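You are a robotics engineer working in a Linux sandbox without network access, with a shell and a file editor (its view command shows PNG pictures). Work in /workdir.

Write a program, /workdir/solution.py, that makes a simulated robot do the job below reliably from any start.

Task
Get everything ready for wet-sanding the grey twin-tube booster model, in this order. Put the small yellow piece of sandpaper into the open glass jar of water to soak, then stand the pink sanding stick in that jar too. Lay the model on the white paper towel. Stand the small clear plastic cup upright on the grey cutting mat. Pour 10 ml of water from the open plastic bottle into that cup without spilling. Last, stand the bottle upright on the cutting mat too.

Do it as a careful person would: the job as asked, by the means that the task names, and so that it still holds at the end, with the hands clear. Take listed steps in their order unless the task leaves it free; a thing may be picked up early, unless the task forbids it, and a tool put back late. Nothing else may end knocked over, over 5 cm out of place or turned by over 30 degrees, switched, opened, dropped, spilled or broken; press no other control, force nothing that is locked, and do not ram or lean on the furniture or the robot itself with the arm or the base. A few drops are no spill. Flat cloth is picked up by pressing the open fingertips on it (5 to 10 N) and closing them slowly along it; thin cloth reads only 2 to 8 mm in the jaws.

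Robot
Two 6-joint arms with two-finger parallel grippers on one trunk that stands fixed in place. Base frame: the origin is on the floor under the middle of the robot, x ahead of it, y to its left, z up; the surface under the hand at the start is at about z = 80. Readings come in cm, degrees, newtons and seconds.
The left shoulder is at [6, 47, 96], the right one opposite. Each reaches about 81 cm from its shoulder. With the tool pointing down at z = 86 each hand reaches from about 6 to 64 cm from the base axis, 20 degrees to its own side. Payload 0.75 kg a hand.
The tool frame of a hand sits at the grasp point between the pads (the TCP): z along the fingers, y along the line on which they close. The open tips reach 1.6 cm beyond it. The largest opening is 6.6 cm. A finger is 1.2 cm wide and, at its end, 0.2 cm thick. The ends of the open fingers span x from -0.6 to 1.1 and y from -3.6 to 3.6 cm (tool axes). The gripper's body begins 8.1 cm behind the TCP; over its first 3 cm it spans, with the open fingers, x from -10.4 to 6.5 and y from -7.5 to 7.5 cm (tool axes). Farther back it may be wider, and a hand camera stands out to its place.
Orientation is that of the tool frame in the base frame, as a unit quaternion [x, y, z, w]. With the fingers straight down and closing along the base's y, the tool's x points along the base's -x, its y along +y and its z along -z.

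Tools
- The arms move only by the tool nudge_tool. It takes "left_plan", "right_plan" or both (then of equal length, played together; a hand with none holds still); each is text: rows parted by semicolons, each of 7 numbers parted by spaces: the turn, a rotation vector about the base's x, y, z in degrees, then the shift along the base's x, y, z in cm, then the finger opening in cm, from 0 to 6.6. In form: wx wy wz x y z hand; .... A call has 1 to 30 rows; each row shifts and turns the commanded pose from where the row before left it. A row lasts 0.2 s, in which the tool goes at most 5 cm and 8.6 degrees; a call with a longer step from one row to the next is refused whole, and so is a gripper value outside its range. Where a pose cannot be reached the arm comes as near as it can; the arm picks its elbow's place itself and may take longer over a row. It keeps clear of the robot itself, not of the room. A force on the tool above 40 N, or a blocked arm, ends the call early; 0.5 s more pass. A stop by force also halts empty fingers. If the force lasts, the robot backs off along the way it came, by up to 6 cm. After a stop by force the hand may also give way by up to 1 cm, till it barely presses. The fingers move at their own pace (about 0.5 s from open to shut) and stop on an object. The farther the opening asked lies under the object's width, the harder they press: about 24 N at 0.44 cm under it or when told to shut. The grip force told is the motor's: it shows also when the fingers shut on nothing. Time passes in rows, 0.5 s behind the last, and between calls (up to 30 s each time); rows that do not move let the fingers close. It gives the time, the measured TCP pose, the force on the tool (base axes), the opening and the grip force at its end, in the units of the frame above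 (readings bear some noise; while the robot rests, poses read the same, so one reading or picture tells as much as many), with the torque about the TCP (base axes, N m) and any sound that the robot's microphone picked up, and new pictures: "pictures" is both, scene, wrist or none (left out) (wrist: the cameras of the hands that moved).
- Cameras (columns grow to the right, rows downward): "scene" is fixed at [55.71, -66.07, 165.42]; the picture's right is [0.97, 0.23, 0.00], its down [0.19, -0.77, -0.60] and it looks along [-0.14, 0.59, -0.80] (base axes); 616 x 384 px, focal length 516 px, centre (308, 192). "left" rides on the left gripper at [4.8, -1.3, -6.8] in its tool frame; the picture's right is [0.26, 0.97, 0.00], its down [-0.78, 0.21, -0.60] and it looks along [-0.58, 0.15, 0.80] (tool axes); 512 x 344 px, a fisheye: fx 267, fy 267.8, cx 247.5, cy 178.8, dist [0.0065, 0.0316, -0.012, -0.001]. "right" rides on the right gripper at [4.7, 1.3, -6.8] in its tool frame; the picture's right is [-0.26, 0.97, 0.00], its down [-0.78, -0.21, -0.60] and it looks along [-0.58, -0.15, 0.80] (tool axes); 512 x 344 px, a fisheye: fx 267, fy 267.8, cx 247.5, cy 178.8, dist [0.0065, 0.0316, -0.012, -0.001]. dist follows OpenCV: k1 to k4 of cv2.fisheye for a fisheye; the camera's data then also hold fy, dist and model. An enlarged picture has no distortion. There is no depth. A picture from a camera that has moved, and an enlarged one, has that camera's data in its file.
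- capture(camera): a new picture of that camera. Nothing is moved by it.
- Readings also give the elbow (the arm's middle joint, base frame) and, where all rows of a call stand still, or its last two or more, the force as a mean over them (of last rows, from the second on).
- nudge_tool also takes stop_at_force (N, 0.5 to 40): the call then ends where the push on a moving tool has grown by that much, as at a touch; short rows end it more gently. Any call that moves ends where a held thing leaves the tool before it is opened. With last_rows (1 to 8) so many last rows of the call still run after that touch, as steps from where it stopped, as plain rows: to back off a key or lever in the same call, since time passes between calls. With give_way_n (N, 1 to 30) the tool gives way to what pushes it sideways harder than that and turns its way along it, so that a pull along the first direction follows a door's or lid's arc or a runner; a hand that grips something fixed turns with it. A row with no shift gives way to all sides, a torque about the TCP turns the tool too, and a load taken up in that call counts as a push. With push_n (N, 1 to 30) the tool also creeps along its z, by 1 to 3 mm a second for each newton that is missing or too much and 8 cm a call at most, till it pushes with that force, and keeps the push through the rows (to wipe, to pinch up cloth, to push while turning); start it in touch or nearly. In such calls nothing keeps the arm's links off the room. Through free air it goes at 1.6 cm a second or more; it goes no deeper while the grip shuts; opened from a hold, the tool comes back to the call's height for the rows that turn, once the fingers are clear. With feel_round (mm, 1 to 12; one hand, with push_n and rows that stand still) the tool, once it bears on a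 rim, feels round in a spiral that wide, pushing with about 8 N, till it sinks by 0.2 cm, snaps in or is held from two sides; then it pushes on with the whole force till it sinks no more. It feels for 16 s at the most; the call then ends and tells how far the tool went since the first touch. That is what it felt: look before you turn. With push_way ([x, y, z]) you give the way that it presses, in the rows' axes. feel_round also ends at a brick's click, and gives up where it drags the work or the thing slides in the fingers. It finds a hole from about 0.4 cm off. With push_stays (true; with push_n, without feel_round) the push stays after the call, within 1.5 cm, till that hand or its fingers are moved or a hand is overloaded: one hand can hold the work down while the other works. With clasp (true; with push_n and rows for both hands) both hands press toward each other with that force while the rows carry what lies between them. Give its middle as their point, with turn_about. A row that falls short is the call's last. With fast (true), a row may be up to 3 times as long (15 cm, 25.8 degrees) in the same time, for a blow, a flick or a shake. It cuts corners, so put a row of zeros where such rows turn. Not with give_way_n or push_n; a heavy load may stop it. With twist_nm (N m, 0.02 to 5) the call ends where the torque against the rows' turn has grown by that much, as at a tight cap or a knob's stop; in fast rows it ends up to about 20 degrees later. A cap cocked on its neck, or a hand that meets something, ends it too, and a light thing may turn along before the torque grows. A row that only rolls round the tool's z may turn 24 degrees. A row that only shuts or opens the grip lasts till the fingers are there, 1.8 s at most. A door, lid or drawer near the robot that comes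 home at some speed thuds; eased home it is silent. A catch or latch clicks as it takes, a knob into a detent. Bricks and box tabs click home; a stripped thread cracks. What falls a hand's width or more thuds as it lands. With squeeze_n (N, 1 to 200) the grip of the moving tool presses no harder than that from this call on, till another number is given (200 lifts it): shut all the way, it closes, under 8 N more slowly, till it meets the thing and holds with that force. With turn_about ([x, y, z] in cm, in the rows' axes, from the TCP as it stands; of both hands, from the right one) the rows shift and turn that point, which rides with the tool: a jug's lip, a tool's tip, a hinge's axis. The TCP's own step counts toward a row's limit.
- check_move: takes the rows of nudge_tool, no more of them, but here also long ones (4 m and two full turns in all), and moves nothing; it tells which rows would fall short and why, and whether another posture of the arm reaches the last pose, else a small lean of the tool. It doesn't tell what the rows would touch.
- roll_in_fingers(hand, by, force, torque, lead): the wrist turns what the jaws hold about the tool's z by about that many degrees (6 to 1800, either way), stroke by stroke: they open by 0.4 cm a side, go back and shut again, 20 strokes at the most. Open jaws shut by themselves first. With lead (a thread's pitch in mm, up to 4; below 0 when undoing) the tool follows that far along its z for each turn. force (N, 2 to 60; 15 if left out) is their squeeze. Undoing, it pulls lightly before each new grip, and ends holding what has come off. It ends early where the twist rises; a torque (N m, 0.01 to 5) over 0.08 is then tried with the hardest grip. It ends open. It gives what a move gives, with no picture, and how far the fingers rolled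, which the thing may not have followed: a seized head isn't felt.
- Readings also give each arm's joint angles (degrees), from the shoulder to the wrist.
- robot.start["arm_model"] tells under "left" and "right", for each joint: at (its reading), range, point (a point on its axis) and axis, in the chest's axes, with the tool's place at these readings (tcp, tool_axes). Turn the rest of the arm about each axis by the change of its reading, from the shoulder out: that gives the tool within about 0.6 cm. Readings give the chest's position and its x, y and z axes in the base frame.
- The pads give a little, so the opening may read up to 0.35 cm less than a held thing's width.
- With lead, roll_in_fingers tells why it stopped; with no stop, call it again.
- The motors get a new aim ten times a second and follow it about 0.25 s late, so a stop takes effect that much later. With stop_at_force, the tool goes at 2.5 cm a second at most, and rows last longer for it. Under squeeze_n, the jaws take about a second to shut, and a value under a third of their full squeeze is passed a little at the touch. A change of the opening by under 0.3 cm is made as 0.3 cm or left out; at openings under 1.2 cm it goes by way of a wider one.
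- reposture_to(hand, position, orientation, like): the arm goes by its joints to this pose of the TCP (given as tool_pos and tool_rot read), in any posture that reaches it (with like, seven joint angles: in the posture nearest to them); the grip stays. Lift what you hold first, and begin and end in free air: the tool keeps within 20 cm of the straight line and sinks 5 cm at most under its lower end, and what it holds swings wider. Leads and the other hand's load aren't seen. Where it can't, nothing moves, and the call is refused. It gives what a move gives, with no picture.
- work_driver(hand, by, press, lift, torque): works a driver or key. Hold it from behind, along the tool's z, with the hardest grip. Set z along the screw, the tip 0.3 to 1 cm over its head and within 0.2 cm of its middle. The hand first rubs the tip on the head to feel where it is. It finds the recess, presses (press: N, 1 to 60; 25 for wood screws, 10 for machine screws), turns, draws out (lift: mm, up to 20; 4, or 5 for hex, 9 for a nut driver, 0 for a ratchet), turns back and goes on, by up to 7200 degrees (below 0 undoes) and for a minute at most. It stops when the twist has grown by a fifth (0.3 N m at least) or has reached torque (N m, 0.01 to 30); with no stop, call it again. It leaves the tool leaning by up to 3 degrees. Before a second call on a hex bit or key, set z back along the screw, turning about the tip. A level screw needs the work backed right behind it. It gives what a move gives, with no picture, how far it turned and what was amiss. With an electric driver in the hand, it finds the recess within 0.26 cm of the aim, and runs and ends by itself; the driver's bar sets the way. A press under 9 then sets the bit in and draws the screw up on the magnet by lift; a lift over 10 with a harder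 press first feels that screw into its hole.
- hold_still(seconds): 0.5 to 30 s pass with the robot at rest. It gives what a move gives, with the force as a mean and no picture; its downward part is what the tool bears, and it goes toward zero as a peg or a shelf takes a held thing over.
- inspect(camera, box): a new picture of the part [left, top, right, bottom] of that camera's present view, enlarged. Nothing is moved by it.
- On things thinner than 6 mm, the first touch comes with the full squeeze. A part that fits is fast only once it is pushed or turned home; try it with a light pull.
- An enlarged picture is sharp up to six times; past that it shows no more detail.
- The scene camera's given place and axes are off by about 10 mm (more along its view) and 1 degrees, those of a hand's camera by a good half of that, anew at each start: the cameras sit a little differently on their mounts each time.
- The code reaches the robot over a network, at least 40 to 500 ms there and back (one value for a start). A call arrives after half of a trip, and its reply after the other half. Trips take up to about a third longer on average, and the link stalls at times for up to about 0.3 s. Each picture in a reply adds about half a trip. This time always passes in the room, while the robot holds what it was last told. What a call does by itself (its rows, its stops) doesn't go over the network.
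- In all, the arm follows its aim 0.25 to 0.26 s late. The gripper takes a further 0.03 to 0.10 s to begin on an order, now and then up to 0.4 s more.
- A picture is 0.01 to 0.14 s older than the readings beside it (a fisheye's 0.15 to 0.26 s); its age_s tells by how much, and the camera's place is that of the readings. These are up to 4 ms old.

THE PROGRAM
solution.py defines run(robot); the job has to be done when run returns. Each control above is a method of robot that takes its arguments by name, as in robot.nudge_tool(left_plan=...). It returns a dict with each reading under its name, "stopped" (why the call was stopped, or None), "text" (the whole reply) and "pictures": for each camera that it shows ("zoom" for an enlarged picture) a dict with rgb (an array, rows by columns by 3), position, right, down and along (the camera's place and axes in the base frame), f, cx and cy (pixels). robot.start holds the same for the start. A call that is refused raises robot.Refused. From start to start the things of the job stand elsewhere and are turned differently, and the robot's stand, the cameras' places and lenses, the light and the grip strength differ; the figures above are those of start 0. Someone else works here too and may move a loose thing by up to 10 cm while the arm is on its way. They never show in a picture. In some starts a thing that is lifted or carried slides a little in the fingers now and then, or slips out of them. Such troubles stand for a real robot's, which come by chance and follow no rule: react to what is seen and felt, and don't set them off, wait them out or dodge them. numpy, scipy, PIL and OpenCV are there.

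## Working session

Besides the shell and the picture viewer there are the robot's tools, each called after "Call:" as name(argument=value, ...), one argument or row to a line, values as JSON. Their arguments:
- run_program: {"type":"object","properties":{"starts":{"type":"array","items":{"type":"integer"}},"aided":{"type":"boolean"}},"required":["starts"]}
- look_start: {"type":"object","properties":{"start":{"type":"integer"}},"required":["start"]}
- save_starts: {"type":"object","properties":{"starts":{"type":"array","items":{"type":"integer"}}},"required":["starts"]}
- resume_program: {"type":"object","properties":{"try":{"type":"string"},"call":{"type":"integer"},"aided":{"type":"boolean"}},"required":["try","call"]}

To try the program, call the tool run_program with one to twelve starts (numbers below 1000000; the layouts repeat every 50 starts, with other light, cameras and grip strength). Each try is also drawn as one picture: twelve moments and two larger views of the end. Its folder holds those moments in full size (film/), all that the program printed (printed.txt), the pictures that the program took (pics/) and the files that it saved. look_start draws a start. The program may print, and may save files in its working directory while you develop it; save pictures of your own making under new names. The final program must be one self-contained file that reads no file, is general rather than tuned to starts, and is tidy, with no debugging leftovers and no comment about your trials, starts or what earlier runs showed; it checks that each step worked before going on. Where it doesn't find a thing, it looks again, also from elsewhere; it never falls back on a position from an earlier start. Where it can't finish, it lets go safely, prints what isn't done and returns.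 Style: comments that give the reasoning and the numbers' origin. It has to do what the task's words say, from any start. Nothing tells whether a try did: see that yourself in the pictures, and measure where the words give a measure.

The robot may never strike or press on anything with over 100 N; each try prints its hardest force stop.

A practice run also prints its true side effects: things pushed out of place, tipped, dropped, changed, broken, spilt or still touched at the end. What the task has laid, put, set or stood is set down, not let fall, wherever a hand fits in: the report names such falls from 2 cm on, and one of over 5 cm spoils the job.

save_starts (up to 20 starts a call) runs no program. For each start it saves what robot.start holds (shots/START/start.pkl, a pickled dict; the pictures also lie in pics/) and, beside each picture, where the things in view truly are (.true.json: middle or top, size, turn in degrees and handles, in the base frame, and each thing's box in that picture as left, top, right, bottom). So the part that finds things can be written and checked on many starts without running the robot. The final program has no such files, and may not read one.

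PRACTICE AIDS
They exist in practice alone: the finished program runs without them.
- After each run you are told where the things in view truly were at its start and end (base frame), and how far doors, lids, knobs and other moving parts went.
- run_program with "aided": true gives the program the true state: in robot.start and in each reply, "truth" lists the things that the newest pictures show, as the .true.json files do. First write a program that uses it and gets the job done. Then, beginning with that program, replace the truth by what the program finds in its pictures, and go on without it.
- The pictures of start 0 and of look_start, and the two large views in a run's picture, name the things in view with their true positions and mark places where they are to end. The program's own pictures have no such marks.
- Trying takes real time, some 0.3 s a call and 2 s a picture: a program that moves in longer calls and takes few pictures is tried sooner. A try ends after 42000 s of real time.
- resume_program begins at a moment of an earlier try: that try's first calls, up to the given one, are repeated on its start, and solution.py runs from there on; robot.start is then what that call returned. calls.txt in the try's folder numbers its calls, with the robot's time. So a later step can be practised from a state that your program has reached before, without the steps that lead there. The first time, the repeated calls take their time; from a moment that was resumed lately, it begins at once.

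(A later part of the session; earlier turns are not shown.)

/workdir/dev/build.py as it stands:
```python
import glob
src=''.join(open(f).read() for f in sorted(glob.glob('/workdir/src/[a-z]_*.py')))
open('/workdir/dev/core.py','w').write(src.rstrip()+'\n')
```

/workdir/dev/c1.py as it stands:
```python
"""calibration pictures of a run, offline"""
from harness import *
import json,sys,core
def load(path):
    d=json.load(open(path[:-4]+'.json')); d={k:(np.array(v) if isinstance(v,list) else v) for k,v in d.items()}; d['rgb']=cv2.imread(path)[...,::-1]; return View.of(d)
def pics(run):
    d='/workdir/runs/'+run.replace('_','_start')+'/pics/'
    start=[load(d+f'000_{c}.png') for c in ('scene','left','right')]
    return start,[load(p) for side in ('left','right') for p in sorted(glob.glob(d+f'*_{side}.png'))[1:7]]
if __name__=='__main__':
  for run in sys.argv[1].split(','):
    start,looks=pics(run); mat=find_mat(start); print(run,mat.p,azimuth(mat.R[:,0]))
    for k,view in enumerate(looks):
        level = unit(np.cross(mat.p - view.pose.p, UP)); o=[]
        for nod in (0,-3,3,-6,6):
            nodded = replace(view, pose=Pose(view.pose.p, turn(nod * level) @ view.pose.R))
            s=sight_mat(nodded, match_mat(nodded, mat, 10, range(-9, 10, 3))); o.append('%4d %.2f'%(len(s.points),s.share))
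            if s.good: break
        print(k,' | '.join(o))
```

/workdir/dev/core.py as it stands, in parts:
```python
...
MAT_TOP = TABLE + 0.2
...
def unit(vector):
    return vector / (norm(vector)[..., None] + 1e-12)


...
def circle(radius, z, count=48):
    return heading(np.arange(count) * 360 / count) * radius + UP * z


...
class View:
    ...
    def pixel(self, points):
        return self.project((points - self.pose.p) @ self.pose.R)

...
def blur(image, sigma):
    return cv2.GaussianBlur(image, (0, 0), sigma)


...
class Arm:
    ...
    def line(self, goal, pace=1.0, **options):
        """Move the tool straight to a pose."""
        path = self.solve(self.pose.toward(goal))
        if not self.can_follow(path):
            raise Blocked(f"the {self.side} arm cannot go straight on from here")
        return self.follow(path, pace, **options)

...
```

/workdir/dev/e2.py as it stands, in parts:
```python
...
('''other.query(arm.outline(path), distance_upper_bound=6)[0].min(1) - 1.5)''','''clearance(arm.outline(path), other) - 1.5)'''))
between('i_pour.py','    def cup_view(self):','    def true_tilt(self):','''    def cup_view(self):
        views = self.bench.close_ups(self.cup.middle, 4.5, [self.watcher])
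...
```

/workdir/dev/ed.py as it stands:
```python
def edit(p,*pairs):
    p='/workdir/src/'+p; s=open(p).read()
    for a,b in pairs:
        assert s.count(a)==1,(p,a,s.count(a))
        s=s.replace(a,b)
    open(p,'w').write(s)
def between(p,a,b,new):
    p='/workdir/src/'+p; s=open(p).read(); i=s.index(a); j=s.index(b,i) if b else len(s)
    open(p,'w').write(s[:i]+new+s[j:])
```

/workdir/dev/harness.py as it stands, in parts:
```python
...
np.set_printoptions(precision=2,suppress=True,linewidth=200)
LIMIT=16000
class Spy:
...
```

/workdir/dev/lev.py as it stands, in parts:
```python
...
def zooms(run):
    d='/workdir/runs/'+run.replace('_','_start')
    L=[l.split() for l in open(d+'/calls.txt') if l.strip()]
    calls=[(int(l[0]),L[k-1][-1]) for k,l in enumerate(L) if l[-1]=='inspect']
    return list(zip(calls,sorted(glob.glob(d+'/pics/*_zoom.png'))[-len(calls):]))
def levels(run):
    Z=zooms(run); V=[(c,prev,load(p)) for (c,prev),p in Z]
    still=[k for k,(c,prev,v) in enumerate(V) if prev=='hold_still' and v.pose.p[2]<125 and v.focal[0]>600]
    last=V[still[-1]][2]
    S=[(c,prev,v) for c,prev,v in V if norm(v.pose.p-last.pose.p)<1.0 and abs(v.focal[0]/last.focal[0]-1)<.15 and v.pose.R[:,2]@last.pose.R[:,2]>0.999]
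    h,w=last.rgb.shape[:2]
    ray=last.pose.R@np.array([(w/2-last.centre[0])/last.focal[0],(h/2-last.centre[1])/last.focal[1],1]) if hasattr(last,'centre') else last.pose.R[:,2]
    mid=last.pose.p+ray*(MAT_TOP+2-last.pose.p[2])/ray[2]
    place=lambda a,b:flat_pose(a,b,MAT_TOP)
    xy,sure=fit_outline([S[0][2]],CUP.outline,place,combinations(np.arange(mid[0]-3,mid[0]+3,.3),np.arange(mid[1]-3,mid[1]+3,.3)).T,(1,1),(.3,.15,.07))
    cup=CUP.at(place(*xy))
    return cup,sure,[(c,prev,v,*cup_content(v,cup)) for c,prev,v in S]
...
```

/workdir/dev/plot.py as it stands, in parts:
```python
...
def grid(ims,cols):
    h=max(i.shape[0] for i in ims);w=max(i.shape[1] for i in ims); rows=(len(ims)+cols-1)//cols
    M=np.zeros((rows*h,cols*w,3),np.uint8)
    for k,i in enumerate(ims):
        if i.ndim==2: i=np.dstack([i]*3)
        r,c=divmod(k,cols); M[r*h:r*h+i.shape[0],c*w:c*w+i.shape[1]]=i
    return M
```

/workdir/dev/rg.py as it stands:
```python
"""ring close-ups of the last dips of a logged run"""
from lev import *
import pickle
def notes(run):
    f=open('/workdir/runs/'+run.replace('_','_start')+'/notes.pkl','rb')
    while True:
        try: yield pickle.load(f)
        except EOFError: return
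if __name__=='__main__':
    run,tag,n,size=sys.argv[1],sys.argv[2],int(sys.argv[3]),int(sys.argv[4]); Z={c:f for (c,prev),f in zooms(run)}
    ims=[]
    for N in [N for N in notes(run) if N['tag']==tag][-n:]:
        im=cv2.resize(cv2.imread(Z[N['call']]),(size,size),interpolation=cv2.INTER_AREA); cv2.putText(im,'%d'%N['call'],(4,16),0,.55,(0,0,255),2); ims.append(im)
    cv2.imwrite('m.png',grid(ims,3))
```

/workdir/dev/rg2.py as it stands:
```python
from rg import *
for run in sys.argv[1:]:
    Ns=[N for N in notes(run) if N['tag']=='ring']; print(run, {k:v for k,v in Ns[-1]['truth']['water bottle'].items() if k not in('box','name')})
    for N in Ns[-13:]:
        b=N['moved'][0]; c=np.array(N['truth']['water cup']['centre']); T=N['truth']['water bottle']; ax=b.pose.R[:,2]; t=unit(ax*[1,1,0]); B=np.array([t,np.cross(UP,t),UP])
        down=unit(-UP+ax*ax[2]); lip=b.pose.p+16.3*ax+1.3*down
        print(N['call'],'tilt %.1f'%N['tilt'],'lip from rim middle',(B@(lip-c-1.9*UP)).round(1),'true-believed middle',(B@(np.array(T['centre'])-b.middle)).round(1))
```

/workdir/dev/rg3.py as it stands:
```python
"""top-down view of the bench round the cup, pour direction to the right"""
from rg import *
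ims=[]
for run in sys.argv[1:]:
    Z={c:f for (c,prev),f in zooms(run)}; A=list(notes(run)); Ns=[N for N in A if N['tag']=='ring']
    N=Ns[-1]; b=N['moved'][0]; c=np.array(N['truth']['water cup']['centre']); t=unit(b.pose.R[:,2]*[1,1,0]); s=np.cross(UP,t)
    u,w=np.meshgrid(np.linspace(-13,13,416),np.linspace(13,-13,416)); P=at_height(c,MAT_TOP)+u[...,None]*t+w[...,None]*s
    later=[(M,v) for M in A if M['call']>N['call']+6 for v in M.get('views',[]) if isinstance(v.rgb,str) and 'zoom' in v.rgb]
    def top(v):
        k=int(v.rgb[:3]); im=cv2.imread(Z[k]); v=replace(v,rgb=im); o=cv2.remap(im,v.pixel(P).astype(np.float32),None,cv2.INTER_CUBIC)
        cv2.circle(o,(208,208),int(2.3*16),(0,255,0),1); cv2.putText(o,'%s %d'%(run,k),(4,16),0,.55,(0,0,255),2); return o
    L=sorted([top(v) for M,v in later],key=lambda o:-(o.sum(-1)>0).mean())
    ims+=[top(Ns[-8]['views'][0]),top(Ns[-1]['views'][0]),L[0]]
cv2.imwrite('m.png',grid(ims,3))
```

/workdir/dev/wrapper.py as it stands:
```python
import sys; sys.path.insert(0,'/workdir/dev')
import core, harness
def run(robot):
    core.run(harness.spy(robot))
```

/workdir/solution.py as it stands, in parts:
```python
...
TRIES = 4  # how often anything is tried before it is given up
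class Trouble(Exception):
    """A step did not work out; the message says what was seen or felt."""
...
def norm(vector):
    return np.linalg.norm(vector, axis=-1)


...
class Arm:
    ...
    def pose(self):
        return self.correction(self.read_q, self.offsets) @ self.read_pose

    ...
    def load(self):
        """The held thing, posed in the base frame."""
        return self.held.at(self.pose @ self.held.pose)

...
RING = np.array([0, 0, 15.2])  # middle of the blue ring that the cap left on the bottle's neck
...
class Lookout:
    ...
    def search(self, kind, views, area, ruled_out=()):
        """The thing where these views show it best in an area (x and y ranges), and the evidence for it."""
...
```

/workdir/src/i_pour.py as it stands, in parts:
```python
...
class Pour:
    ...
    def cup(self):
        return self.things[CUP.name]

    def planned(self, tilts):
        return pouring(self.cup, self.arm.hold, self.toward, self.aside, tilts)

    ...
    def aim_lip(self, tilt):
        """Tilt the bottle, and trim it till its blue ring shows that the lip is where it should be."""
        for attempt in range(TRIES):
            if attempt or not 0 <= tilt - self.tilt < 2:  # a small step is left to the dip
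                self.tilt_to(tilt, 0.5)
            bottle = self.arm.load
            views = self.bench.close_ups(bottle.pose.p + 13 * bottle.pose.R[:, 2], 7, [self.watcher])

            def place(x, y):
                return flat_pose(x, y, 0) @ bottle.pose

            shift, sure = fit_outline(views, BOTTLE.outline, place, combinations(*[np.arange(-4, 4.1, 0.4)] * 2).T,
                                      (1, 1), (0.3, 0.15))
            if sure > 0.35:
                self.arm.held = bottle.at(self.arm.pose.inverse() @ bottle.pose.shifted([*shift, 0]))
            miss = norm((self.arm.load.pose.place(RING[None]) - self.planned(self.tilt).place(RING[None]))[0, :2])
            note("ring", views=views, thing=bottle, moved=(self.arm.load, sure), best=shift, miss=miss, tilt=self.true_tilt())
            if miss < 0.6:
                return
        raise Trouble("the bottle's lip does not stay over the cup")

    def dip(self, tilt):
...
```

View /workdir/dev/m.png

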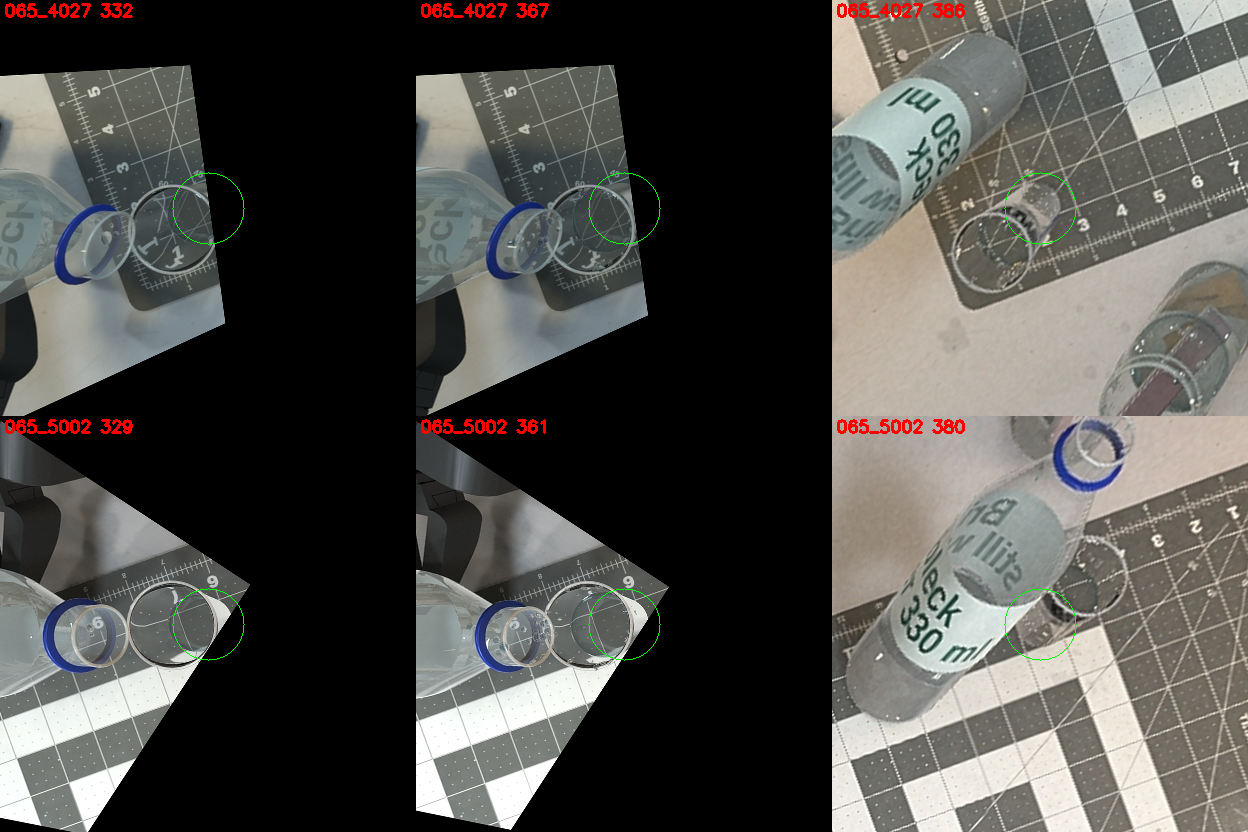

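```bash
cd /workdir/dev; export OMP_NUM_THREADS=1; python3 - <<'E'
from ed import edit, between
edit('i_pour.py',
('''        """Tilt the bottle, and trim it till its blue ring shows that the lip is where it should be."""
''','''        """Tilt the bottle, and trim it till its blue ring shows that the lip is where it should be.

        Its height counts too. At rest the arm creeps on the way that it last went, upward by as much as 2 cm,
        and from that high the water splashes out of the cup. Too low, a dip would bring the ring onto the rim.
        """
'''),
('''            miss = norm((self.arm.load.pose.place(RING[None]) - self.planned(self.tilt).place(RING[None]))[0, :2])
''','''            miss = (self.arm.load.pose.place(RING[None]) - self.planned(self.tilt).place(RING[None]))[0]
'''),
('''            if miss < 0.6:
                return
        raise Trouble("the bottle's lip does not stay over the cup")
''','''            if norm(miss[:2]) < 0.6 and -0.75 < miss[2] < 0.3 + 0.15 * attempt:
                return
        raise Trouble("the bottle's lip does not stay over the cup")
'''),
('''        for attempt in range(TRIES):
            if attempt or not''','''        for attempt in range(TRIES + 2):
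            if attempt or not'''))
E
python3 build.py; sed -i 's/^LIMIT=16000/LIMIT=4200/' harness.py; python3 -c "import core, harness"; cp wrapper.py ../solution.py
```

```text
(no output)
```

Call:
run_program(
  starts=[4046,4041,133,104],
  aided=true,
)

```text
start 4046: the program ran to its end; ended at 586 s after 428 calls; force stops 0; side effects: none; picture: runs/066_start4046/film.png
truly, at the start (base frame, cm): curled sandpaper middle [33.5, -16.5, 80.2], its own corners [[33.5, -13.6, 80.0], [30.8, -17.6, 80.0], [33.6, -19.4, 80.0], [36.2, -15.4, 80.0]], 100% lying open; rinse jar middle [44.1, -18.4, 83.7], turned -118.0 degrees; fine sanding stick middle [30.0, -5.3, 80.4], turned -12.0 degrees; twin booster model middle [60.3, -10.3, 81.8], turned -126.0 degrees; paper towel middle [41.0, -37.0, 80.0], its own corners [[32.4, -23.5, 80.3], [34.1, -51.4, 80.1], [49.6, -50.5, 80.0], [47.9, -22.6, 80.3]], 100% lying open; water cup middle [40.8, 2.0, 81.9], turned 137.0 degrees; cutting mat top [67.5, -9.0, 80.2], turned -90.0 degrees; water bottle middle [39.5, 19.3, 88.1], turned -41.0 degrees; display base middle [58.0, -47.5, 81.0], turned -90.0 degrees; cutting mat middle [67.2, -14.9, 80.1], turned -90.0 degrees; unpainted model wing middle [55.0, 22.5, 80.2], turned -95.0 degrees
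truly, at the end (base frame, cm): curled sandpaper middle [44.3, -18.4, 80.8], its own corners [[43.0, -20.8, 80.7], [46.7, -18.0, 80.4], [45.8, -16.5, 80.7], [41.7, -18.1, 80.4]], 79% lying open; rinse jar middle [44.1, -18.4, 83.7], turned -118.0 degrees; fine sanding stick middle [45.4, -19.7, 87.6], turned 133.0 degrees; twin booster model middle [41.1, -37.0, 81.7], turned -86.0 degrees; paper towel middle [41.1, -37.0, 80.0], its own corners [[32.4, -23.7, 80.4], [34.4, -51.5, 80.1], [49.9, -50.4, 80.0], [47.8, -22.5, 80.3]], 100% lying open; water cup middle [54.0, 2.8, 82.1], turned 95.0 degrees; cutting mat top [67.5, -9.0, 80.2], turned -90.0 degrees; water bottle middle [61.6, 4.0, 88.3], turned -1.0 degrees
truly, parts that move: black clamp handle turns from 0 (shut) to 40 (open) degrees: -0 at the start, -0 to -0 on the way, -0 at the end; shaker jar holder turns from -50 (shut) to 50 (open) degrees: 0 at the start, 0 to 0 on the way, 0 at the end; booth fan switch turns from -13 (shut) to 13 (open) degrees: -13 at the start, -13 to -13 on the way, -13 at the end; shaker switch turns from -13 (shut) to 13 (open) degrees: -13 at the start, -13 to -13 on the way, -13 at the end
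done: sandpaper into the jar
done: sanding stick into the jar
done: model onto the towel
done: cup onto the mat
the bottle has moved in the fingers
trying again, as the bottle has slid too far down in the fingers
poured 9.9 ml
the bottle is 1.1 cm from where it was taken to be
done: 10 ml into the cup, bottle onto the mat

start 4041: the program ran to its end; ended at 632 s after 399 calls; force stops 0; side effects: spilled 4 ml or g; something was spilt; picture: runs/066_start4041/film.png
truly, at the start (base frame, cm): curled sandpaper middle [33.5, -21.5, 80.2], its own corners [[33.5, -18.6, 80.0], [30.8, -22.6, 80.0], [33.6, -24.4, 80.0], [36.2, -20.4, 80.0]], 100% lying open; rinse jar middle [45.4, -19.8, 83.7], turned 147.0 degrees; fine sanding stick middle [26.2, -13.3, 80.4], turned 96.0 degrees; twin booster model middle [60.3, -15.3, 81.8], turned -126.0 degrees; paper towel middle [41.0, -42.0, 80.0], its own corners [[32.4, -28.5, 80.3], [34.1, -56.4, 80.1], [49.6, -55.5, 80.0], [47.9, -27.6, 80.3]], 100% lying open; water cup middle [37.1, -4.3, 81.9], turned 165.0 degrees; cutting mat top [67.5, -14.0, 80.2], turned -90.0 degrees; water bottle middle [45.2, 11.4, 88.1], turned -61.0 degrees; unpainted model wing middle [55.0, 17.5, 80.2], turned -95.0 degrees; stirring stick middle [51.5, 27.0, 80.1], turned -87.0 degrees; black clamp handle middle [62.5, 10.5, 80.7], turned to -0.0 degrees (shut 0.0, open 40.0); cutting mat middle [67.2, -19.9, 80.1], turned -90.0 degrees; spring clamp middle [63.7, 11.7, 80.6], turned -52.0 degrees
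truly, at the end (base frame, cm): curled sandpaper middle [45.3, -19.9, 81.5], its own corners [[43.0, -20.9, 82.7], [47.6, -21.0, 81.5], [47.5, -19.5, 80.5], [43.0, -18.6, 80.5]], 66% lying open; rinse jar middle [45.4, -19.8, 83.7], turned 147.0 degrees; fine sanding stick middle [45.9, -21.1, 86.9], turned 111.0 degrees; twin booster model middle [40.7, -41.7, 81.7], turned -87.0 degrees; paper towel middle [40.9, -42.0, 80.0], its own corners [[32.4, -28.5, 80.4], [33.9, -56.4, 80.1], [49.4, -55.6, 80.0], [47.9, -27.7, 80.3]], 100% lying open; water cup middle [54.0, -11.9, 82.1], turned -156.0 degrees; cutting mat top [67.5, -14.0, 80.2], turned -90.0 degrees; water bottle middle [55.5, -24.5, 88.3], turned -52.0 degrees; paint shaker plug middle [35.0, 60.3, 88.0], turned 0.0 degrees
truly, parts that move: black clamp handle turns from 0 (shut) to 40 (open) degrees: -0 at the start, -0 to -0 on the way, -0 at the end; shaker jar holder turns from -50 (shut) to 50 (open) degrees: 0 at the start, 0 to 0 on the way, 0 at the end; shaker switch turns from -13 (shut) to 13 (open) degrees: -13 at the start, -13 to -13 on the way, -13 at the end; booth fan switch turns from -13 (shut) to 13 (open) degrees: -13 at the start, -13 to -13 on the way, -13 at the end
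done: sandpaper into the jar
done: sanding stick into the jar
done: model onto the towel
done: cup onto the mat
poured 10.8 ml
the bottle has moved in the fingers
done: 10 ml into the cup, bottle onto the mat

start 133: the program ran to its end; ended at 696 s after 404 calls; force stops 0; side effects: none; picture: runs/066_start133/film.png
truly, at the start (base frame, cm): curled sandpaper middle [33.5, -16.5, 80.2], its own corners [[33.5, -13.6, 80.0], [30.8, -17.6, 80.0], [33.6, -19.4, 80.0], [36.2, -15.4, 80.0]], 100% lying open; rinse jar middle [28.2, -6.2, 83.7], turned -73.0 degrees; fine sanding stick middle [27.5, 1.3, 80.4], turned -12.0 degrees; twin booster model middle [60.3, -10.3, 81.8], turned -126.0 degrees; paper towel middle [41.0, -37.0, 80.0], its own corners [[32.4, -23.5, 80.3], [34.1, -51.4, 80.1], [49.6, -50.5, 80.0], [47.9, -22.6, 80.3]], 100% lying open; water cup middle [44.2, -0.9, 81.9], turned -45.0 degrees; cutting mat top [67.5, -9.0, 80.2], turned -90.0 degrees; water bottle middle [38.6, 24.1, 88.1], turned 28.0 degrees; unpainted model wing middle [55.0, 22.5, 80.2], turned -95.0 degrees; stirring stick middle [51.5, 32.0, 80.1], turned -87.0 degrees; black clamp handle middle [62.5, 15.5, 80.7], turned to -0.0 degrees (shut 0.0, open 40.0)
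truly, at the end (base frame, cm): curled sandpaper middle [28.4, -5.1, 82.5], its own corners [[27.1, -5.8, 84.7], [30.3, -6.3, 81.6], [30.3, -4.6, 81.1], [25.9, -4.9, 82.6]], 47% lying open; rinse jar middle [28.2, -6.2, 83.7], turned -73.0 degrees; fine sanding stick middle [27.5, -8.6, 88.4], turned 69.0 degrees; twin booster model middle [41.0, -36.5, 81.7], turned -86.0 degrees; paper towel middle [41.0, -37.0, 80.0], its own corners [[32.4, -23.6, 80.4], [34.1, -51.4, 80.1], [49.6, -50.5, 80.0], [47.9, -22.6, 80.3]], 100% lying open; water cup middle [54.0, 3.0, 82.1], turned -13.0 degrees; cutting mat top [67.5, -9.0, 80.2], turned -90.0 degrees; water bottle middle [61.9, 3.1, 88.3], turned 95.0 degrees
truly, parts that move: black clamp handle turns from 0 (shut) to 40 (open) degrees: -0 at the start, -0 to -0 on the way, -0 at the end; shaker switch turns from -13 (shut) to 13 (open) degrees: -13 at the start, -13 to -13 on the way, -13 at the end; booth fan switch turns from -13 (shut) to 13 (open) degrees: -13 at the start, -13 to -13 on the way, -13 at the end; shaker jar holder turns from -50 (shut) to 50 (open) degrees: 0 at the start, 0 to 0 on the way, 0 at the end
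done: sandpaper into the jar
done: sanding stick into the jar
done: model onto the towel
done: cup onto the mat
poured 9.6 ml
done: 10 ml into the cup, bottle onto the mat

start 104: the program ran to its end; ended at 559 s after 360 calls; force stops 0; side effects: none; picture: runs/066_start104/film.png
truly, at the start (base frame, cm): curled sandpaper middle [33.5, -21.5, 80.2], its own corners [[33.5, -18.6, 80.0], [30.8, -22.6, 80.0], [33.6, -24.4, 80.0], [36.2, -20.4, 80.0]], 100% lying open; rinse jar middle [45.2, -13.5, 83.7], turned 122.0 degrees; fine sanding stick middle [31.6, 1.5, 80.4], turned -96.0 degrees; twin booster model middle [60.3, -15.3, 81.8], turned -126.0 degrees; paper towel middle [41.0, -42.0, 80.0], its own corners [[32.4, -28.5, 80.3], [34.1, -56.4, 80.1], [49.6, -55.5, 80.0], [47.9, -27.6, 80.3]], 100% lying open; water cup middle [43.3, 0.7, 81.9], turned -147.0 degrees; cutting mat top [67.5, -14.0, 80.2], turned -90.0 degrees; water bottle middle [43.8, 12.4, 88.1], turned 161.0 degrees; unpainted model wing middle [55.0, 17.5, 80.2], turned -95.0 degrees; stirring stick middle [51.5, 27.0, 80.1], turned -87.0 degrees; black clamp handle middle [62.5, 10.5, 80.7], turned to -0.0 degrees (shut 0.0, open 40.0); spring clamp middle [63.7, 11.7, 80.6], turned -52.0 degrees
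truly, at the end (base frame, cm): curled sandpaper middle [45.4, -13.2, 80.7], its own corners [[44.2, -15.7, 80.4], [47.7, -12.6, 80.5], [47.1, -11.6, 80.6], [42.7, -12.9, 80.4]], 79% lying open; rinse jar middle [45.2, -13.5, 83.7], turned 122.0 degrees; fine sanding stick middle [44.3, -15.6, 88.1], turned -113.0 degrees; twin booster model middle [41.0, -41.9, 81.7], turned -86.0 degrees; paper towel middle [40.9, -42.0, 80.0], its own corners [[32.5, -28.4, 80.3], [34.0, -56.4, 80.1], [49.4, -55.5, 80.0], [47.9, -27.6, 80.3]], 100% lying open; water cup middle [55.7, -7.0, 82.1], turned -124.0 degrees; cutting mat top [67.5, -14.0, 80.2], turned -90.0 degrees; water bottle middle [55.9, -14.9, 88.3], turned 163.0 degrees; paint shaker plug middle [35.0, 60.3, 88.0], turned 0.0 degrees
truly, parts that move: black clamp handle turns from 0 (shut) to 40 (open) degrees: -0 at the start, -0 to -0 on the way, -0 at the end; shaker switch turns from -13 (shut) to 13 (open) degrees: -13 at the start, -13 to -13 on the way, -13 at the end; booth fan switch turns from -13 (shut) to 13 (open) degrees: -13 at the start, -13 to -13 on the way, -13 at the end
done: sandpaper into the jar
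done: sanding stick into the jar
done: model onto the towel
done: cup onto the mat
poured 11.0 ml
done: 10 ml into the cup, bottle onto the mat
```

```bash
cd /workdir; cp dev/old/solution_063.py solution.py; for d in runs/066_*; do echo $d $(tail -n 1 $d/log.txt | cut -c1-30); grep -h "# ring\|# dip\|>> trying" $d/log.txt | python3 -c "
import sys,re
o=[];s=''
for l in sys.stdin:
    if 'ring' in l and 'miss=' in l:
        m=[float(v) for v in re.search(r'miss=\[(.*?)\]',l)[1].split()]; s+='(%.1f %+.1f)'%((m[0]**2+m[1]**2)**.5,m[2])
    elif '# dip' in l:
        m=re.search(r'peak=(\S+) gain=(\S+) poured=(\S+)',l); o.append(s+('%.1f:%s'%(float(m[1]),m[2]) if float(m[3])>.25 else '')); s=''
    else: o.append(l)
print(' '.join(o))"; done
```

```text
runs/066_start104 360 558.9 real 1759 +1.0 repos
(0.1 -0.3) (0.1 -0.2) (0.1 -0.0) (0.2 +0.0) (0.0 -0.1) (0.1 -0.1) (0.1 +0.0) (0.1 +0.0) (0.1 -0.0) (0.1 -0.2) (0.2 -0.5) (0.1 +0.1) (0.2 +0.0) (0.1 -0.1) (0.2 -0.3) (0.0 +0.0) (0.1 +0.1) (0.1 +0.0) (0.1 -0.2) (0.1 +0.1) (0.1 -0.3) (0.1 -0.1) (0.2 -0.3) (0.1 +0.2)86.6:0.26 (0.1 +0.4)(0.1 +0.1)87.6:1.53 (0.4 -0.2)87.8:4.44 (0.4 -0.4)87.6:1.79 (0.4 -0.6)87.5:0.42 (0.3 -0.8)(0.3 +0.1)87.6:0.59 (0.3 +0.3)87.6:1.92
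runs/066_start133 404 696.1 real 1835 +0.6 repos
(0.3 +0.1) (0.1 -0.2) (0.2 -0.3) (0.1 -0.2) (0.1 -0.1) (0.1 -0.2) (0.1 +0.4)(0.2 -0.4) (0.2 -0.8)(0.3 +0.3) (0.2 +0.6)(0.1 +0.3) (0.1 +0.2) (0.2 +0.3) (0.2 +0.1) (0.1 +0.1) (0.1 -0.2) (0.1 -0.1) (0.1 -0.3) (0.2 +0.2) (0.2 -0.1) (0.0 +0.0) (0.1 +0.0) (0.2 +0.2) (0.2 -0.0) (0.2 +0.1) (0.2 -0.2) (0.1 -0.2) (0.1 -0.4)88.6:0.36 (0.3 -0.3)89.1:1.12 (0.3 -0.4)89.4:1.12 (0.4 -0.7)89.7:1.32 (0.3 -0.9)(0.2 +0.0)90.0:2.69 (0.3 +0.1)89.9:2.14 (0.2 +0.5)(0.2 +0.1)89.6:0.03 (0.2 -0.1)89.8:0.85
runs/066_start4041 399 631.4 real 1984 +0.8 repos
(0.3 -0.2) (0.1 +0.0) (0.0 -0.1) (0.1 +0.0) (0.1 -0.3) (0.0 -0.1) (0.1 -0.1) (0.1 +0.1) (0.1 +0.0) (0.1 +0.0) (0.1 -0.3) (0.1 +0.2) (0.7 +0.2)(0.0 +0.2) (0.2 +0.1) (0.2 -0.1) (0.2 -0.4) (0.1 -0.0) (0.2 -0.2) (0.1 -0.1) (0.2 -0.2) (0.1 +0.1) (0.3 -0.1) (0.2 -0.1) (0.3 -0.2) (0.2 +0.1) (0.2 +0.3)88.6:0.90 (0.3 +0.4)(0.3 +0.0)89.0:0.01 (0.6 -0.1)(0.1 +0.1)89.3:0.24 (0.6 +0.3)(0.4 +0.2)89.7:3.11 (0.8 -0.3)(0.1 -0.1)89.5:0.73 (0.5 +0.2)89.9:0.67 (0.6 +0.5)(0.4 -0.1)90.3:1.77 (0.5 -0.2)90.3:1.66 (0.5 -0.5)90.1:1.75
runs/066_start4046 428 585.9 real 1605 +0.6 repos
  >> trying again, as the bottle has slid too far down in the fingers
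 (1.5 -0.2)(0.8 -0.3)(0.1 -0.1) (0.2 +0.3) (0.1 -0.1) (0.1 -0.1) (0.1 +0.1) (0.1 -0.1) (0.1 +0.1) (0.2 -0.1) (0.2 -0.3) (0.0 -0.0) (0.0 -0.1) (0.1 +0.3) (0.1 -0.0) (0.1 -0.1) (0.1 -0.2) (0.1 -0.0) (0.1 -0.1) (0.1 -0.1) (0.2 -0.0) (0.0 +0.1) (0.1 +0.0) (0.1 +0.1) (0.1 +0.0) (0.1 -0.0) (0.0 -0.1) (0.1 -0.1) (0.1 -0.1) (0.2 -0.1)90.6:3.28 (0.2 -0.1)90.4:1.49 (0.1 -0.1)90.6:0.82 (0.0 -0.2)91.0:1.34 (0.2 -0.2)91.2:1.09 (0.1 -0.4)91.2:1.75
```

```bash
cd /workdir/dev; md5sum ../solution.py; export OMP_NUM_THREADS=1; sed -i 's/Ns\[-13:\]/Ns[-18:]/; s/,.true-believed middle.,/,"T",T["centre"],T["tilt"],T["yaw"],"cup",c,"t-b",/' rg2.py; python3 rg2.py 066_4041; grep "nudge_tool\|# dip" ../runs/066_start4041/log.txt | tail -n 42 | head -n 34 | sed 's/real [0-9]* +[0-9.]* nudge_tool//' | cut -c1-120; python3 rg3.py 066_4041; cp m.png m1.png; python3 rg.py 066_4041 ring 15 330; python3 -c "
import cv2,numpy as np
m=cv2.imread('m.png'); T=[m[330*i:330*i+330,330*j:330*j+330] for i in range(5) for j in range(3)]; T.append(0*T[0])
a=np.vstack([np.hstack(T[4*i:4*i+4]) for i in range(4)]); b=cv2.resize(cv2.imread('m1.png'),(1320,440)); cv2.imwrite('m.png',np.vstack([a,b]))"
```

```text
53b6e1105154b5fccb29acf750854895  ../solution.py
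066_4041 {'centre': [60.0, -17.8, 86.2], 'size': [6.2, 6.2, 16.3], 'yaw': 10.0, 'tilt': 84, 'foot_top_z': [81.9, 90.6]}
313 tilt 79.7 lip from rim middle [-0.  -0.7  2.4] T [60.1, -17.8, 86.2] 78 -14.0 cup [ 54.  -11.9  82.1] t-b [-0.1 -0.2 -0. ]
317 tilt 81.8 lip from rim middle [-0.2 -0.6  1.9] T [60.1, -18.0, 86.1] 80 -8.0 cup [ 54.  -11.9  82.1] t-b [-0.2 -0.2  0. ]
320 tilt 81.8 lip from rim middle [-0.1 -0.5  1.8] T [60.0, -18.0, 86.0] 80 -9.0 cup [ 54.  -11.9  82.1] t-b [-0.2 -0.1  0. ]
324 tilt 84.0 lip from rim middle [-0.5 -0.6  2. ] T [60.3, -18.2, 86.5] 82 -1.0 cup [ 54.  -11.9  82.1] t-b [-0.2 -0.2  0. ]
327 tilt 84.5 lip from rim middle [-0.5 -0.8  2.2] T [60.4, -18.2, 86.8] 83 0.0 cup [ 54.  -11.9  82.1] t-b [-0.2 -0.1  0. ]
332 tilt 84.4 lip from rim middle [-0.6 -0.7  2.4] T [60.4, -18.0, 87.2] 83 -1.0 cup [ 54.  -11.9  82.1] t-b [ 0.1 -0.3  0.3]
334 tilt 84.6 lip from rim middle [-0.  -0.6  2. ] T [60.1, -17.8, 86.5] 83 1.0 cup [ 54.  -11.9  82.1] t-b [-0.2 -0.2 -0.1]
337 tilt 84.3 lip from rim middle [ 0.3 -0.6  1.9] T [59.9, -17.6, 86.4] 83 1.0 cup [ 54.  -11.9  82.1] t-b [-0.2 -0.2  0. ]
339 tilt 84.8 lip from rim middle [-0.4 -0.7  2.1] T [60.4, -18.1, 86.7] 83 1.0 cup [ 54.  -11.9  82.1] t-b [-0.3 -0.2  0. ]
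344 tilt 84.7 lip from rim middle [-1.  -0.7  2.3] T [60.6, -18.2, 87.2] 83 0.0 cup [ 54.  -11.9  82.1] t-b [ 0.1 -0.4  0.4]
346 tilt 84.9 lip from rim middle [ 0.1 -0.7  2.2] T [60.1, -17.7, 86.6] 83 2.0 cup [ 54.  -11.9  82.1] t-b [-0.2 -0.2 -0.1]
351 tilt 85.3 lip from rim middle [ 0.4 -0.6  1.7] T [59.9, -17.6, 86.2] 83 6.0 cup [ 54.  -11.9  82.1] t-b [-0.4 -0.1 -0.1]
353 tilt 84.8 lip from rim middle [-0.4 -0.5  1.9] T [60.3, -18.3, 86.7] 83 2.0 cup [ 54.  -11.9  82.1] t-b [-0.3 -0.2  0.2]
358 tilt 85.0 lip from rim middle [-0.9 -0.5  2.2] T [60.4, -18.3, 87.0] 83 1.0 cup [ 54.  -11.9  82.1] t-b [ 0.1 -0.3  0.2]
363 tilt 84.8 lip from rim middle [-1.  -0.5  2.5] T [60.5, -18.4, 87.3] 83 1.0 cup [ 54.  -11.9  82.1] t-b [ 0.  -0.3  0.3]
365 tilt 85.6 lip from rim middle [ 0.  -0.8  1.9] T [60.1, -17.8, 86.6] 84 6.0 cup [ 54.  -11.9  82.1] t-b [-0.2 -0.1 -0. ]
370 tilt 85.7 lip from rim middle [ 0.2 -0.7  1.8] T [60.0, -17.8, 86.4] 84 6.0 cup [ 54.  -11.9  82.1] t-b [-0.3 -0.1 -0.1]
375 tilt 86.1 lip from rim middle [ 0.1 -0.6  1.5] T [60.0, -17.8, 86.2] 84 10.0 cup [ 54.  -11.9  82.1] t-b [-0.3 -0.1 -0.1]
    # dip rest=79.99 peak=84.48 gain=0.00 poured=0.04
316 486.6   right rows 4 pos [60.94, -17.94, 85.26] F [2.5, 1.8, 1.4] w 5.21  
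318 489.7   right rows 10 pos [60.92, -17.89, 85.16] F [-2.6, -1.8, 2.5] w 5.21  
    # dip rest=81.80 peak=85.54 gain=-0.14 poured=-0.10
321 493.1   right rows 10 pos [60.93, -17.93, 85.08] F [0.2, -0.9, 3.1] w 5.21  
    # dip rest=81.94 peak=86.58 gain=0.01 poured=-0.09
323 494.7   right rows 3 pos [61.2, -18.13, 85.73] F [2.0, -1.6, -8.8] w 5.21  
325 497.8   right rows 10 pos [61.31, -18.12, 86.01] F [4.1, 1.4, -7.1] w 5.21  
    # dip rest=84.47 peak=87.59 gain=0.01 poured=-0.08
328 501.2   right rows 10 pos [61.27, -18.01, 86.13] F [1.1, -0.8, -8.5] w 5.21  
    # dip rest=84.44 peak=88.59 gain=0.90 poured=0.83
333 510.1   right rows 2 pos [61.03, -17.73, 85.83] F [1.8, 1.8, 4.1] w 5.21  
335 513.1   right rows 10 pos [60.83, -17.59, 85.6] F [-2.8, -1.2, 3.6] w 5.21  
    # dip rest=84.35 peak=88.96 gain=0.01 poured=0.83
338 514.7   right rows 1 pos [61.27, -18.02, 85.92] F [-1.1, -1.4, -9.2] w 5.21  
340 517.8   right rows 10 pos [61.42, -18.2, 86.09] F [3.9, 2.8, -9.1] w 5.21  
    # dip rest=84.72 peak=89.31 gain=0.24 poured=1.07
345 526.7   right rows 2 pos [61.02, -17.62, 86.01] F [2.5, 1.9, 4.0] w 5.21  
347 529.7   right rows 10 pos [60.86, -17.53, 85.6] F [0.5, 0.2, 1.5] w 5.21  
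    # dip rest=85.26 peak=89.68 gain=3.11 poured=4.18
352 538.4   right rows 1 pos [61.16, -18.23, 85.7] F [11.1, 8.7, -10.6] w 5.21  
354 541.5   right rows 10 pos [61.28, -18.27, 86.06] F [9.2, 6.3, -7.5] w 5.21  
    # dip rest=84.96 peak=89.50 gain=0.73 poured=4.91
359 552.0   right rows 10 pos [61.32, -18.37, 86.28] F [1.5, -0.8, -6.3] w 5.21  
    # dip rest=84.83 peak=89.91 gain=0.67 poured=5.58
364 561.0   right rows 3 pos [61.07, -17.74, 85.89] F [-1.6, -3.1, 1.7] w 5.21  
366 564.1   right rows 10 pos [60.99, -17.75, 85.78] F [-3.2, -2.9, 1.7] w 5.21  
    # dip rest=85.73 peak=90.32 gain=1.77 poured=7.34
371 574.5   right rows 10 pos [60.92, -17.74, 85.54] F [-5.6, -3.2, 1.9] w 5.21  
    # dip rest=86.11 peak=90.32 gain=1.66 poured=9.00
376 585.0   right rows 10 pos [60.9, -17.75, 85.41] F [-0.9, 0.0, 1.5] w 5.21  
    # dip rest=85.85 peak=90.07 gain=1.75 poured=10.75
380 596.8   right rows 18 pos [60.77, -17.76, 86.91] F [-0.1, 1.0, -10.9] w 5.21  
381 601.1   right rows 18 pos [59.7, -16.62, 91.19] F [-21.5, -3.4, 2.3] w 5.21  
```

View /workdir/dev/m.png

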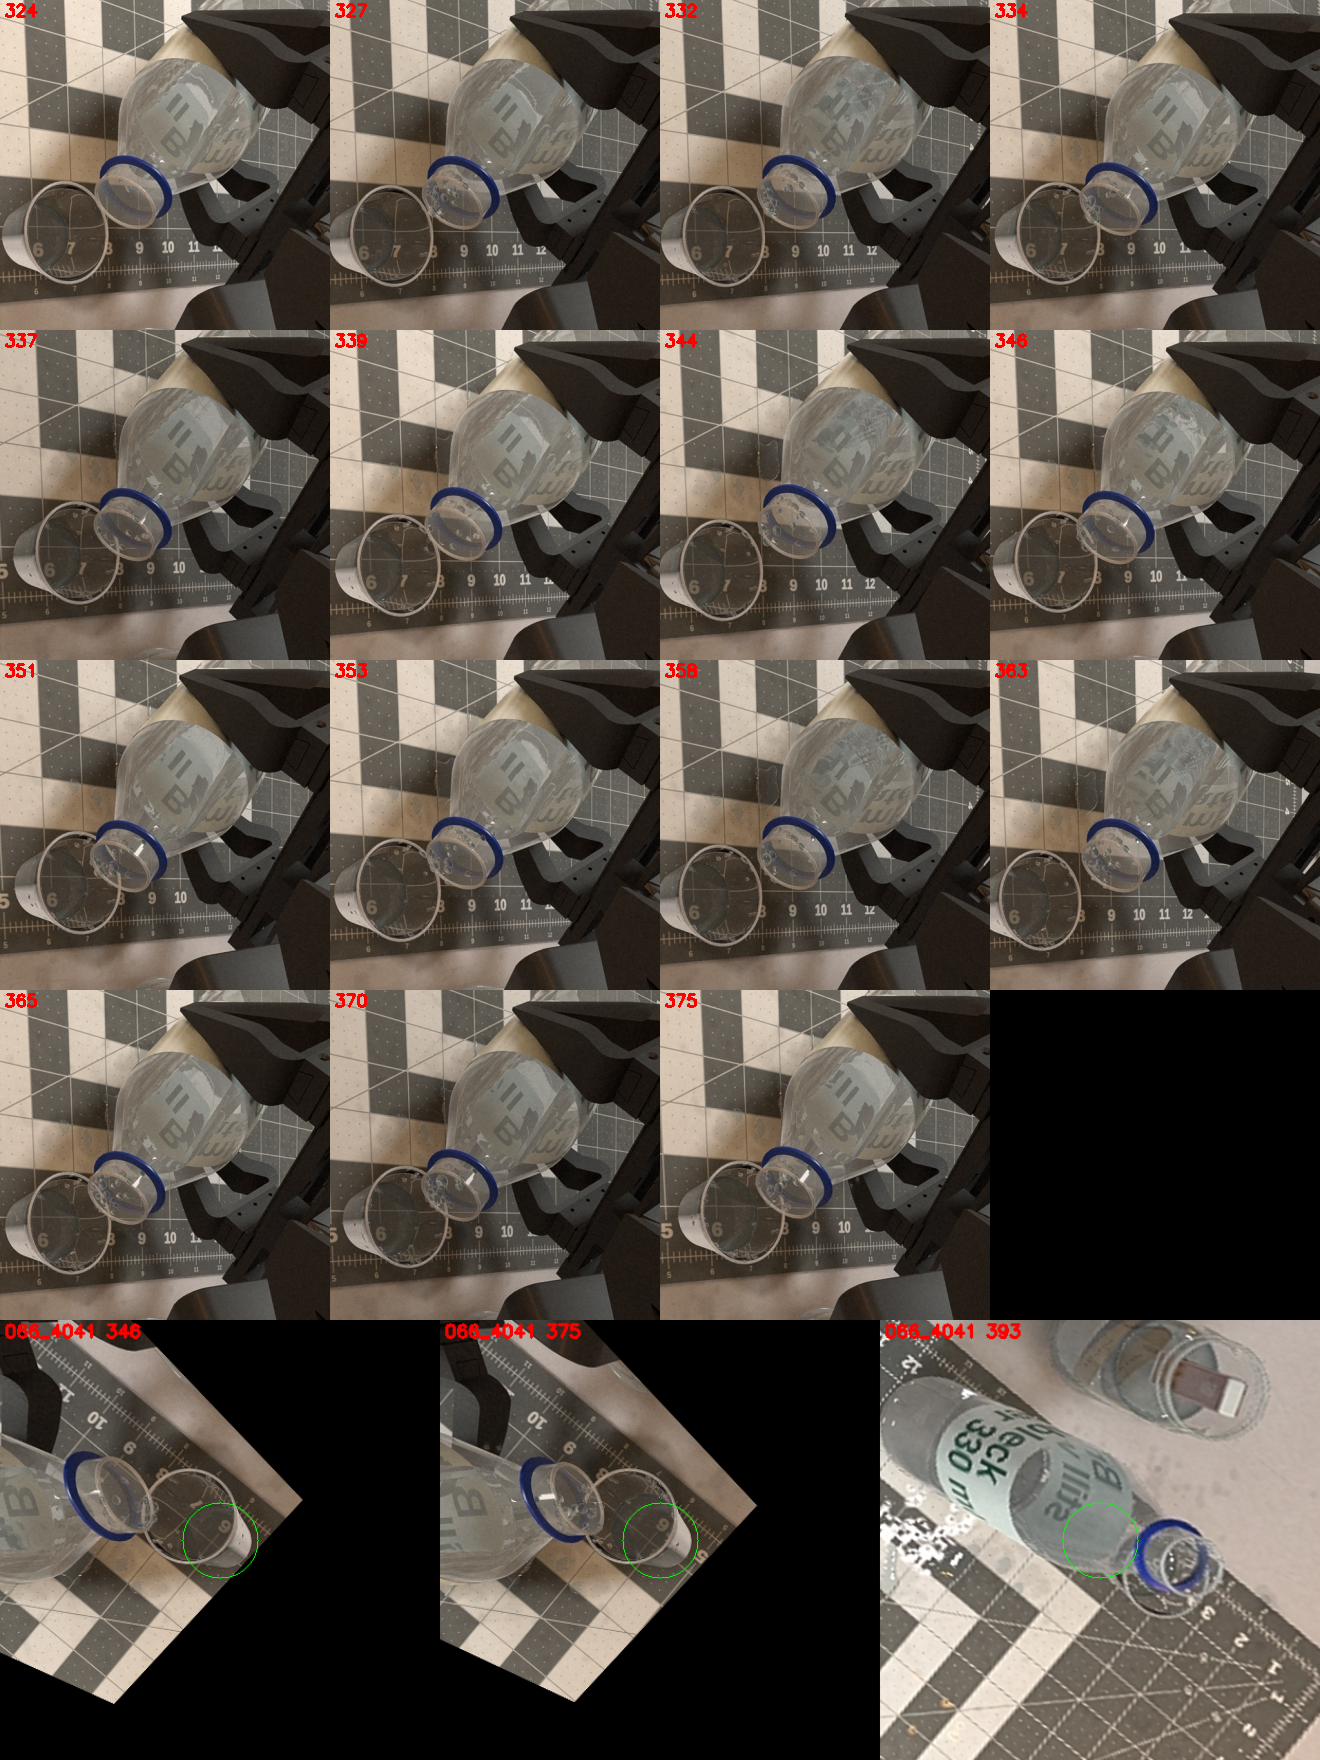

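Call:
save_starts(
  starts=[4041],
)

```text
shots/4041: start.pkl, pics/000_scene.true.json, pics/000_right.true.json, pics/000_left.true.json
```

```bash
cd /workdir; md5sum solution.py dev/old/solution_063.py
```

```text
53b6e1105154b5fccb29acf750854895  solution.py
53b6e1105154b5fccb29acf750854895  dev/old/solution_063.py
```

```bash
cd /workdir/dev; export OMP_NUM_THREADS=1; ls ../runs/064_start4041 ../runs/064_start4041/film | tr '\n' ' '; cat > wet2.py <<'E'
"""last scene close-ups against those from before the pour, from above, round the cup; arrow: where the bottle lay"""
from lev import *
import warnings; warnings.simplefilter('ignore')
def aimed(v,z):
    h,w=v.rgb.shape[:2]; ray=v.pose.R@np.r_[(np.array([w,h])/2-v.centre)/v.focal,1]; return v.pose.p+ray*(z-v.pose.p[2])/ray[2]
ims=[]
for run in sys.argv[1:]:
    Z=zooms(run); k=[i for i,((c,prev),f) in enumerate(Z) if prev=='hold_still'][-1]
    cupv=load(Z[k][1]); c=aimed(cupv,MAT_TOP+2); c[2]=MAT_TOP; b=aimed(load(Z[k-2][1]),MAT_TOP+6.7)-c
    u,w=np.meshgrid(np.linspace(-14,14,310),np.linspace(14,-14,310)); P=c+np.stack([u,w,0*u],-1)
    def mosaic(fs):
        T=[]
        for f in fs:
            v=load(f)
            if v.pose.p[2]>140: t=cv2.remap(np.log(v.rgb.mean(-1)+8).astype(np.float32),v.pixel(P).astype(np.float32),None,cv2.INTER_LINEAR,borderValue=np.nan); T.append(blur(t,1.2))
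        return T
    after=mosaic([f for _,f in Z[-7:]]); before=mosaic([f for _,f in Z[:k]])
    before=[t for t in before if np.isfinite(t).mean()>.4][-5:]; after=[t for t in after if np.isfinite(t).mean()>.3]
    D=np.array([np.stack([(a-t)-np.nanmedian(a-t) for t in before]) for a in after]).reshape(-1,310,310)
    d=np.take_along_axis(D,np.nan_to_num(np.abs(D),nan=9).argmin(0)[None],0)[0]
    im=cv2.cvtColor(np.clip(np.nan_to_num(d)*900+150,0,255).astype(np.uint8),cv2.COLOR_GRAY2BGR); cv2.circle(im,(155,155),25,(0,200,0),1)
    e=unit(b[:2])*[1,-1]; cv2.line(im,tuple((155+e*130).astype(int).tolist()),tuple((155+e*150).astype(int).tolist()),(255,0,0),3); cv2.putText(im,run,(4,16),0,.55,(0,0,255),2); ims.append(im)
cv2.imwrite('m.png',grid(ims,5))
E
python3 wet2.py 065_4041 065_4046 066_4041 065_4027 065_5002 066_4046 066_133 066_104 064_4000 064_4005 064_4013 064_4022 064_4027 064_4031 064_4034 064_4041 064_4046 064_4048 063_3011 063_3020
```

```text
../runs/064_start4041: calls.txt film film.png pics printed.txt solution.py  ../runs/064_start4041/film: 00_0s.png 01_28s.png 02_54s.png 03_77s.png 04_119s.png 05_152s.png 06_193s.png 07_244s.png 08_304s.png 09_388s.png 10_479s.png 11_562s.png Traceback (most recent call last):
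  File "/workdir/dev/wet2.py", line 20, in <module>
    d=np.take_along_axis(D,np.nan_to_num(np.abs(D),nan=9).argmin(0)[None],0)[0]
                           ~~~~~~~~~~~~~~~~~~~~~~~~~~~~~~~~~~~~~^^^
ValueError: attempt to get argmin of an empty sequence
```

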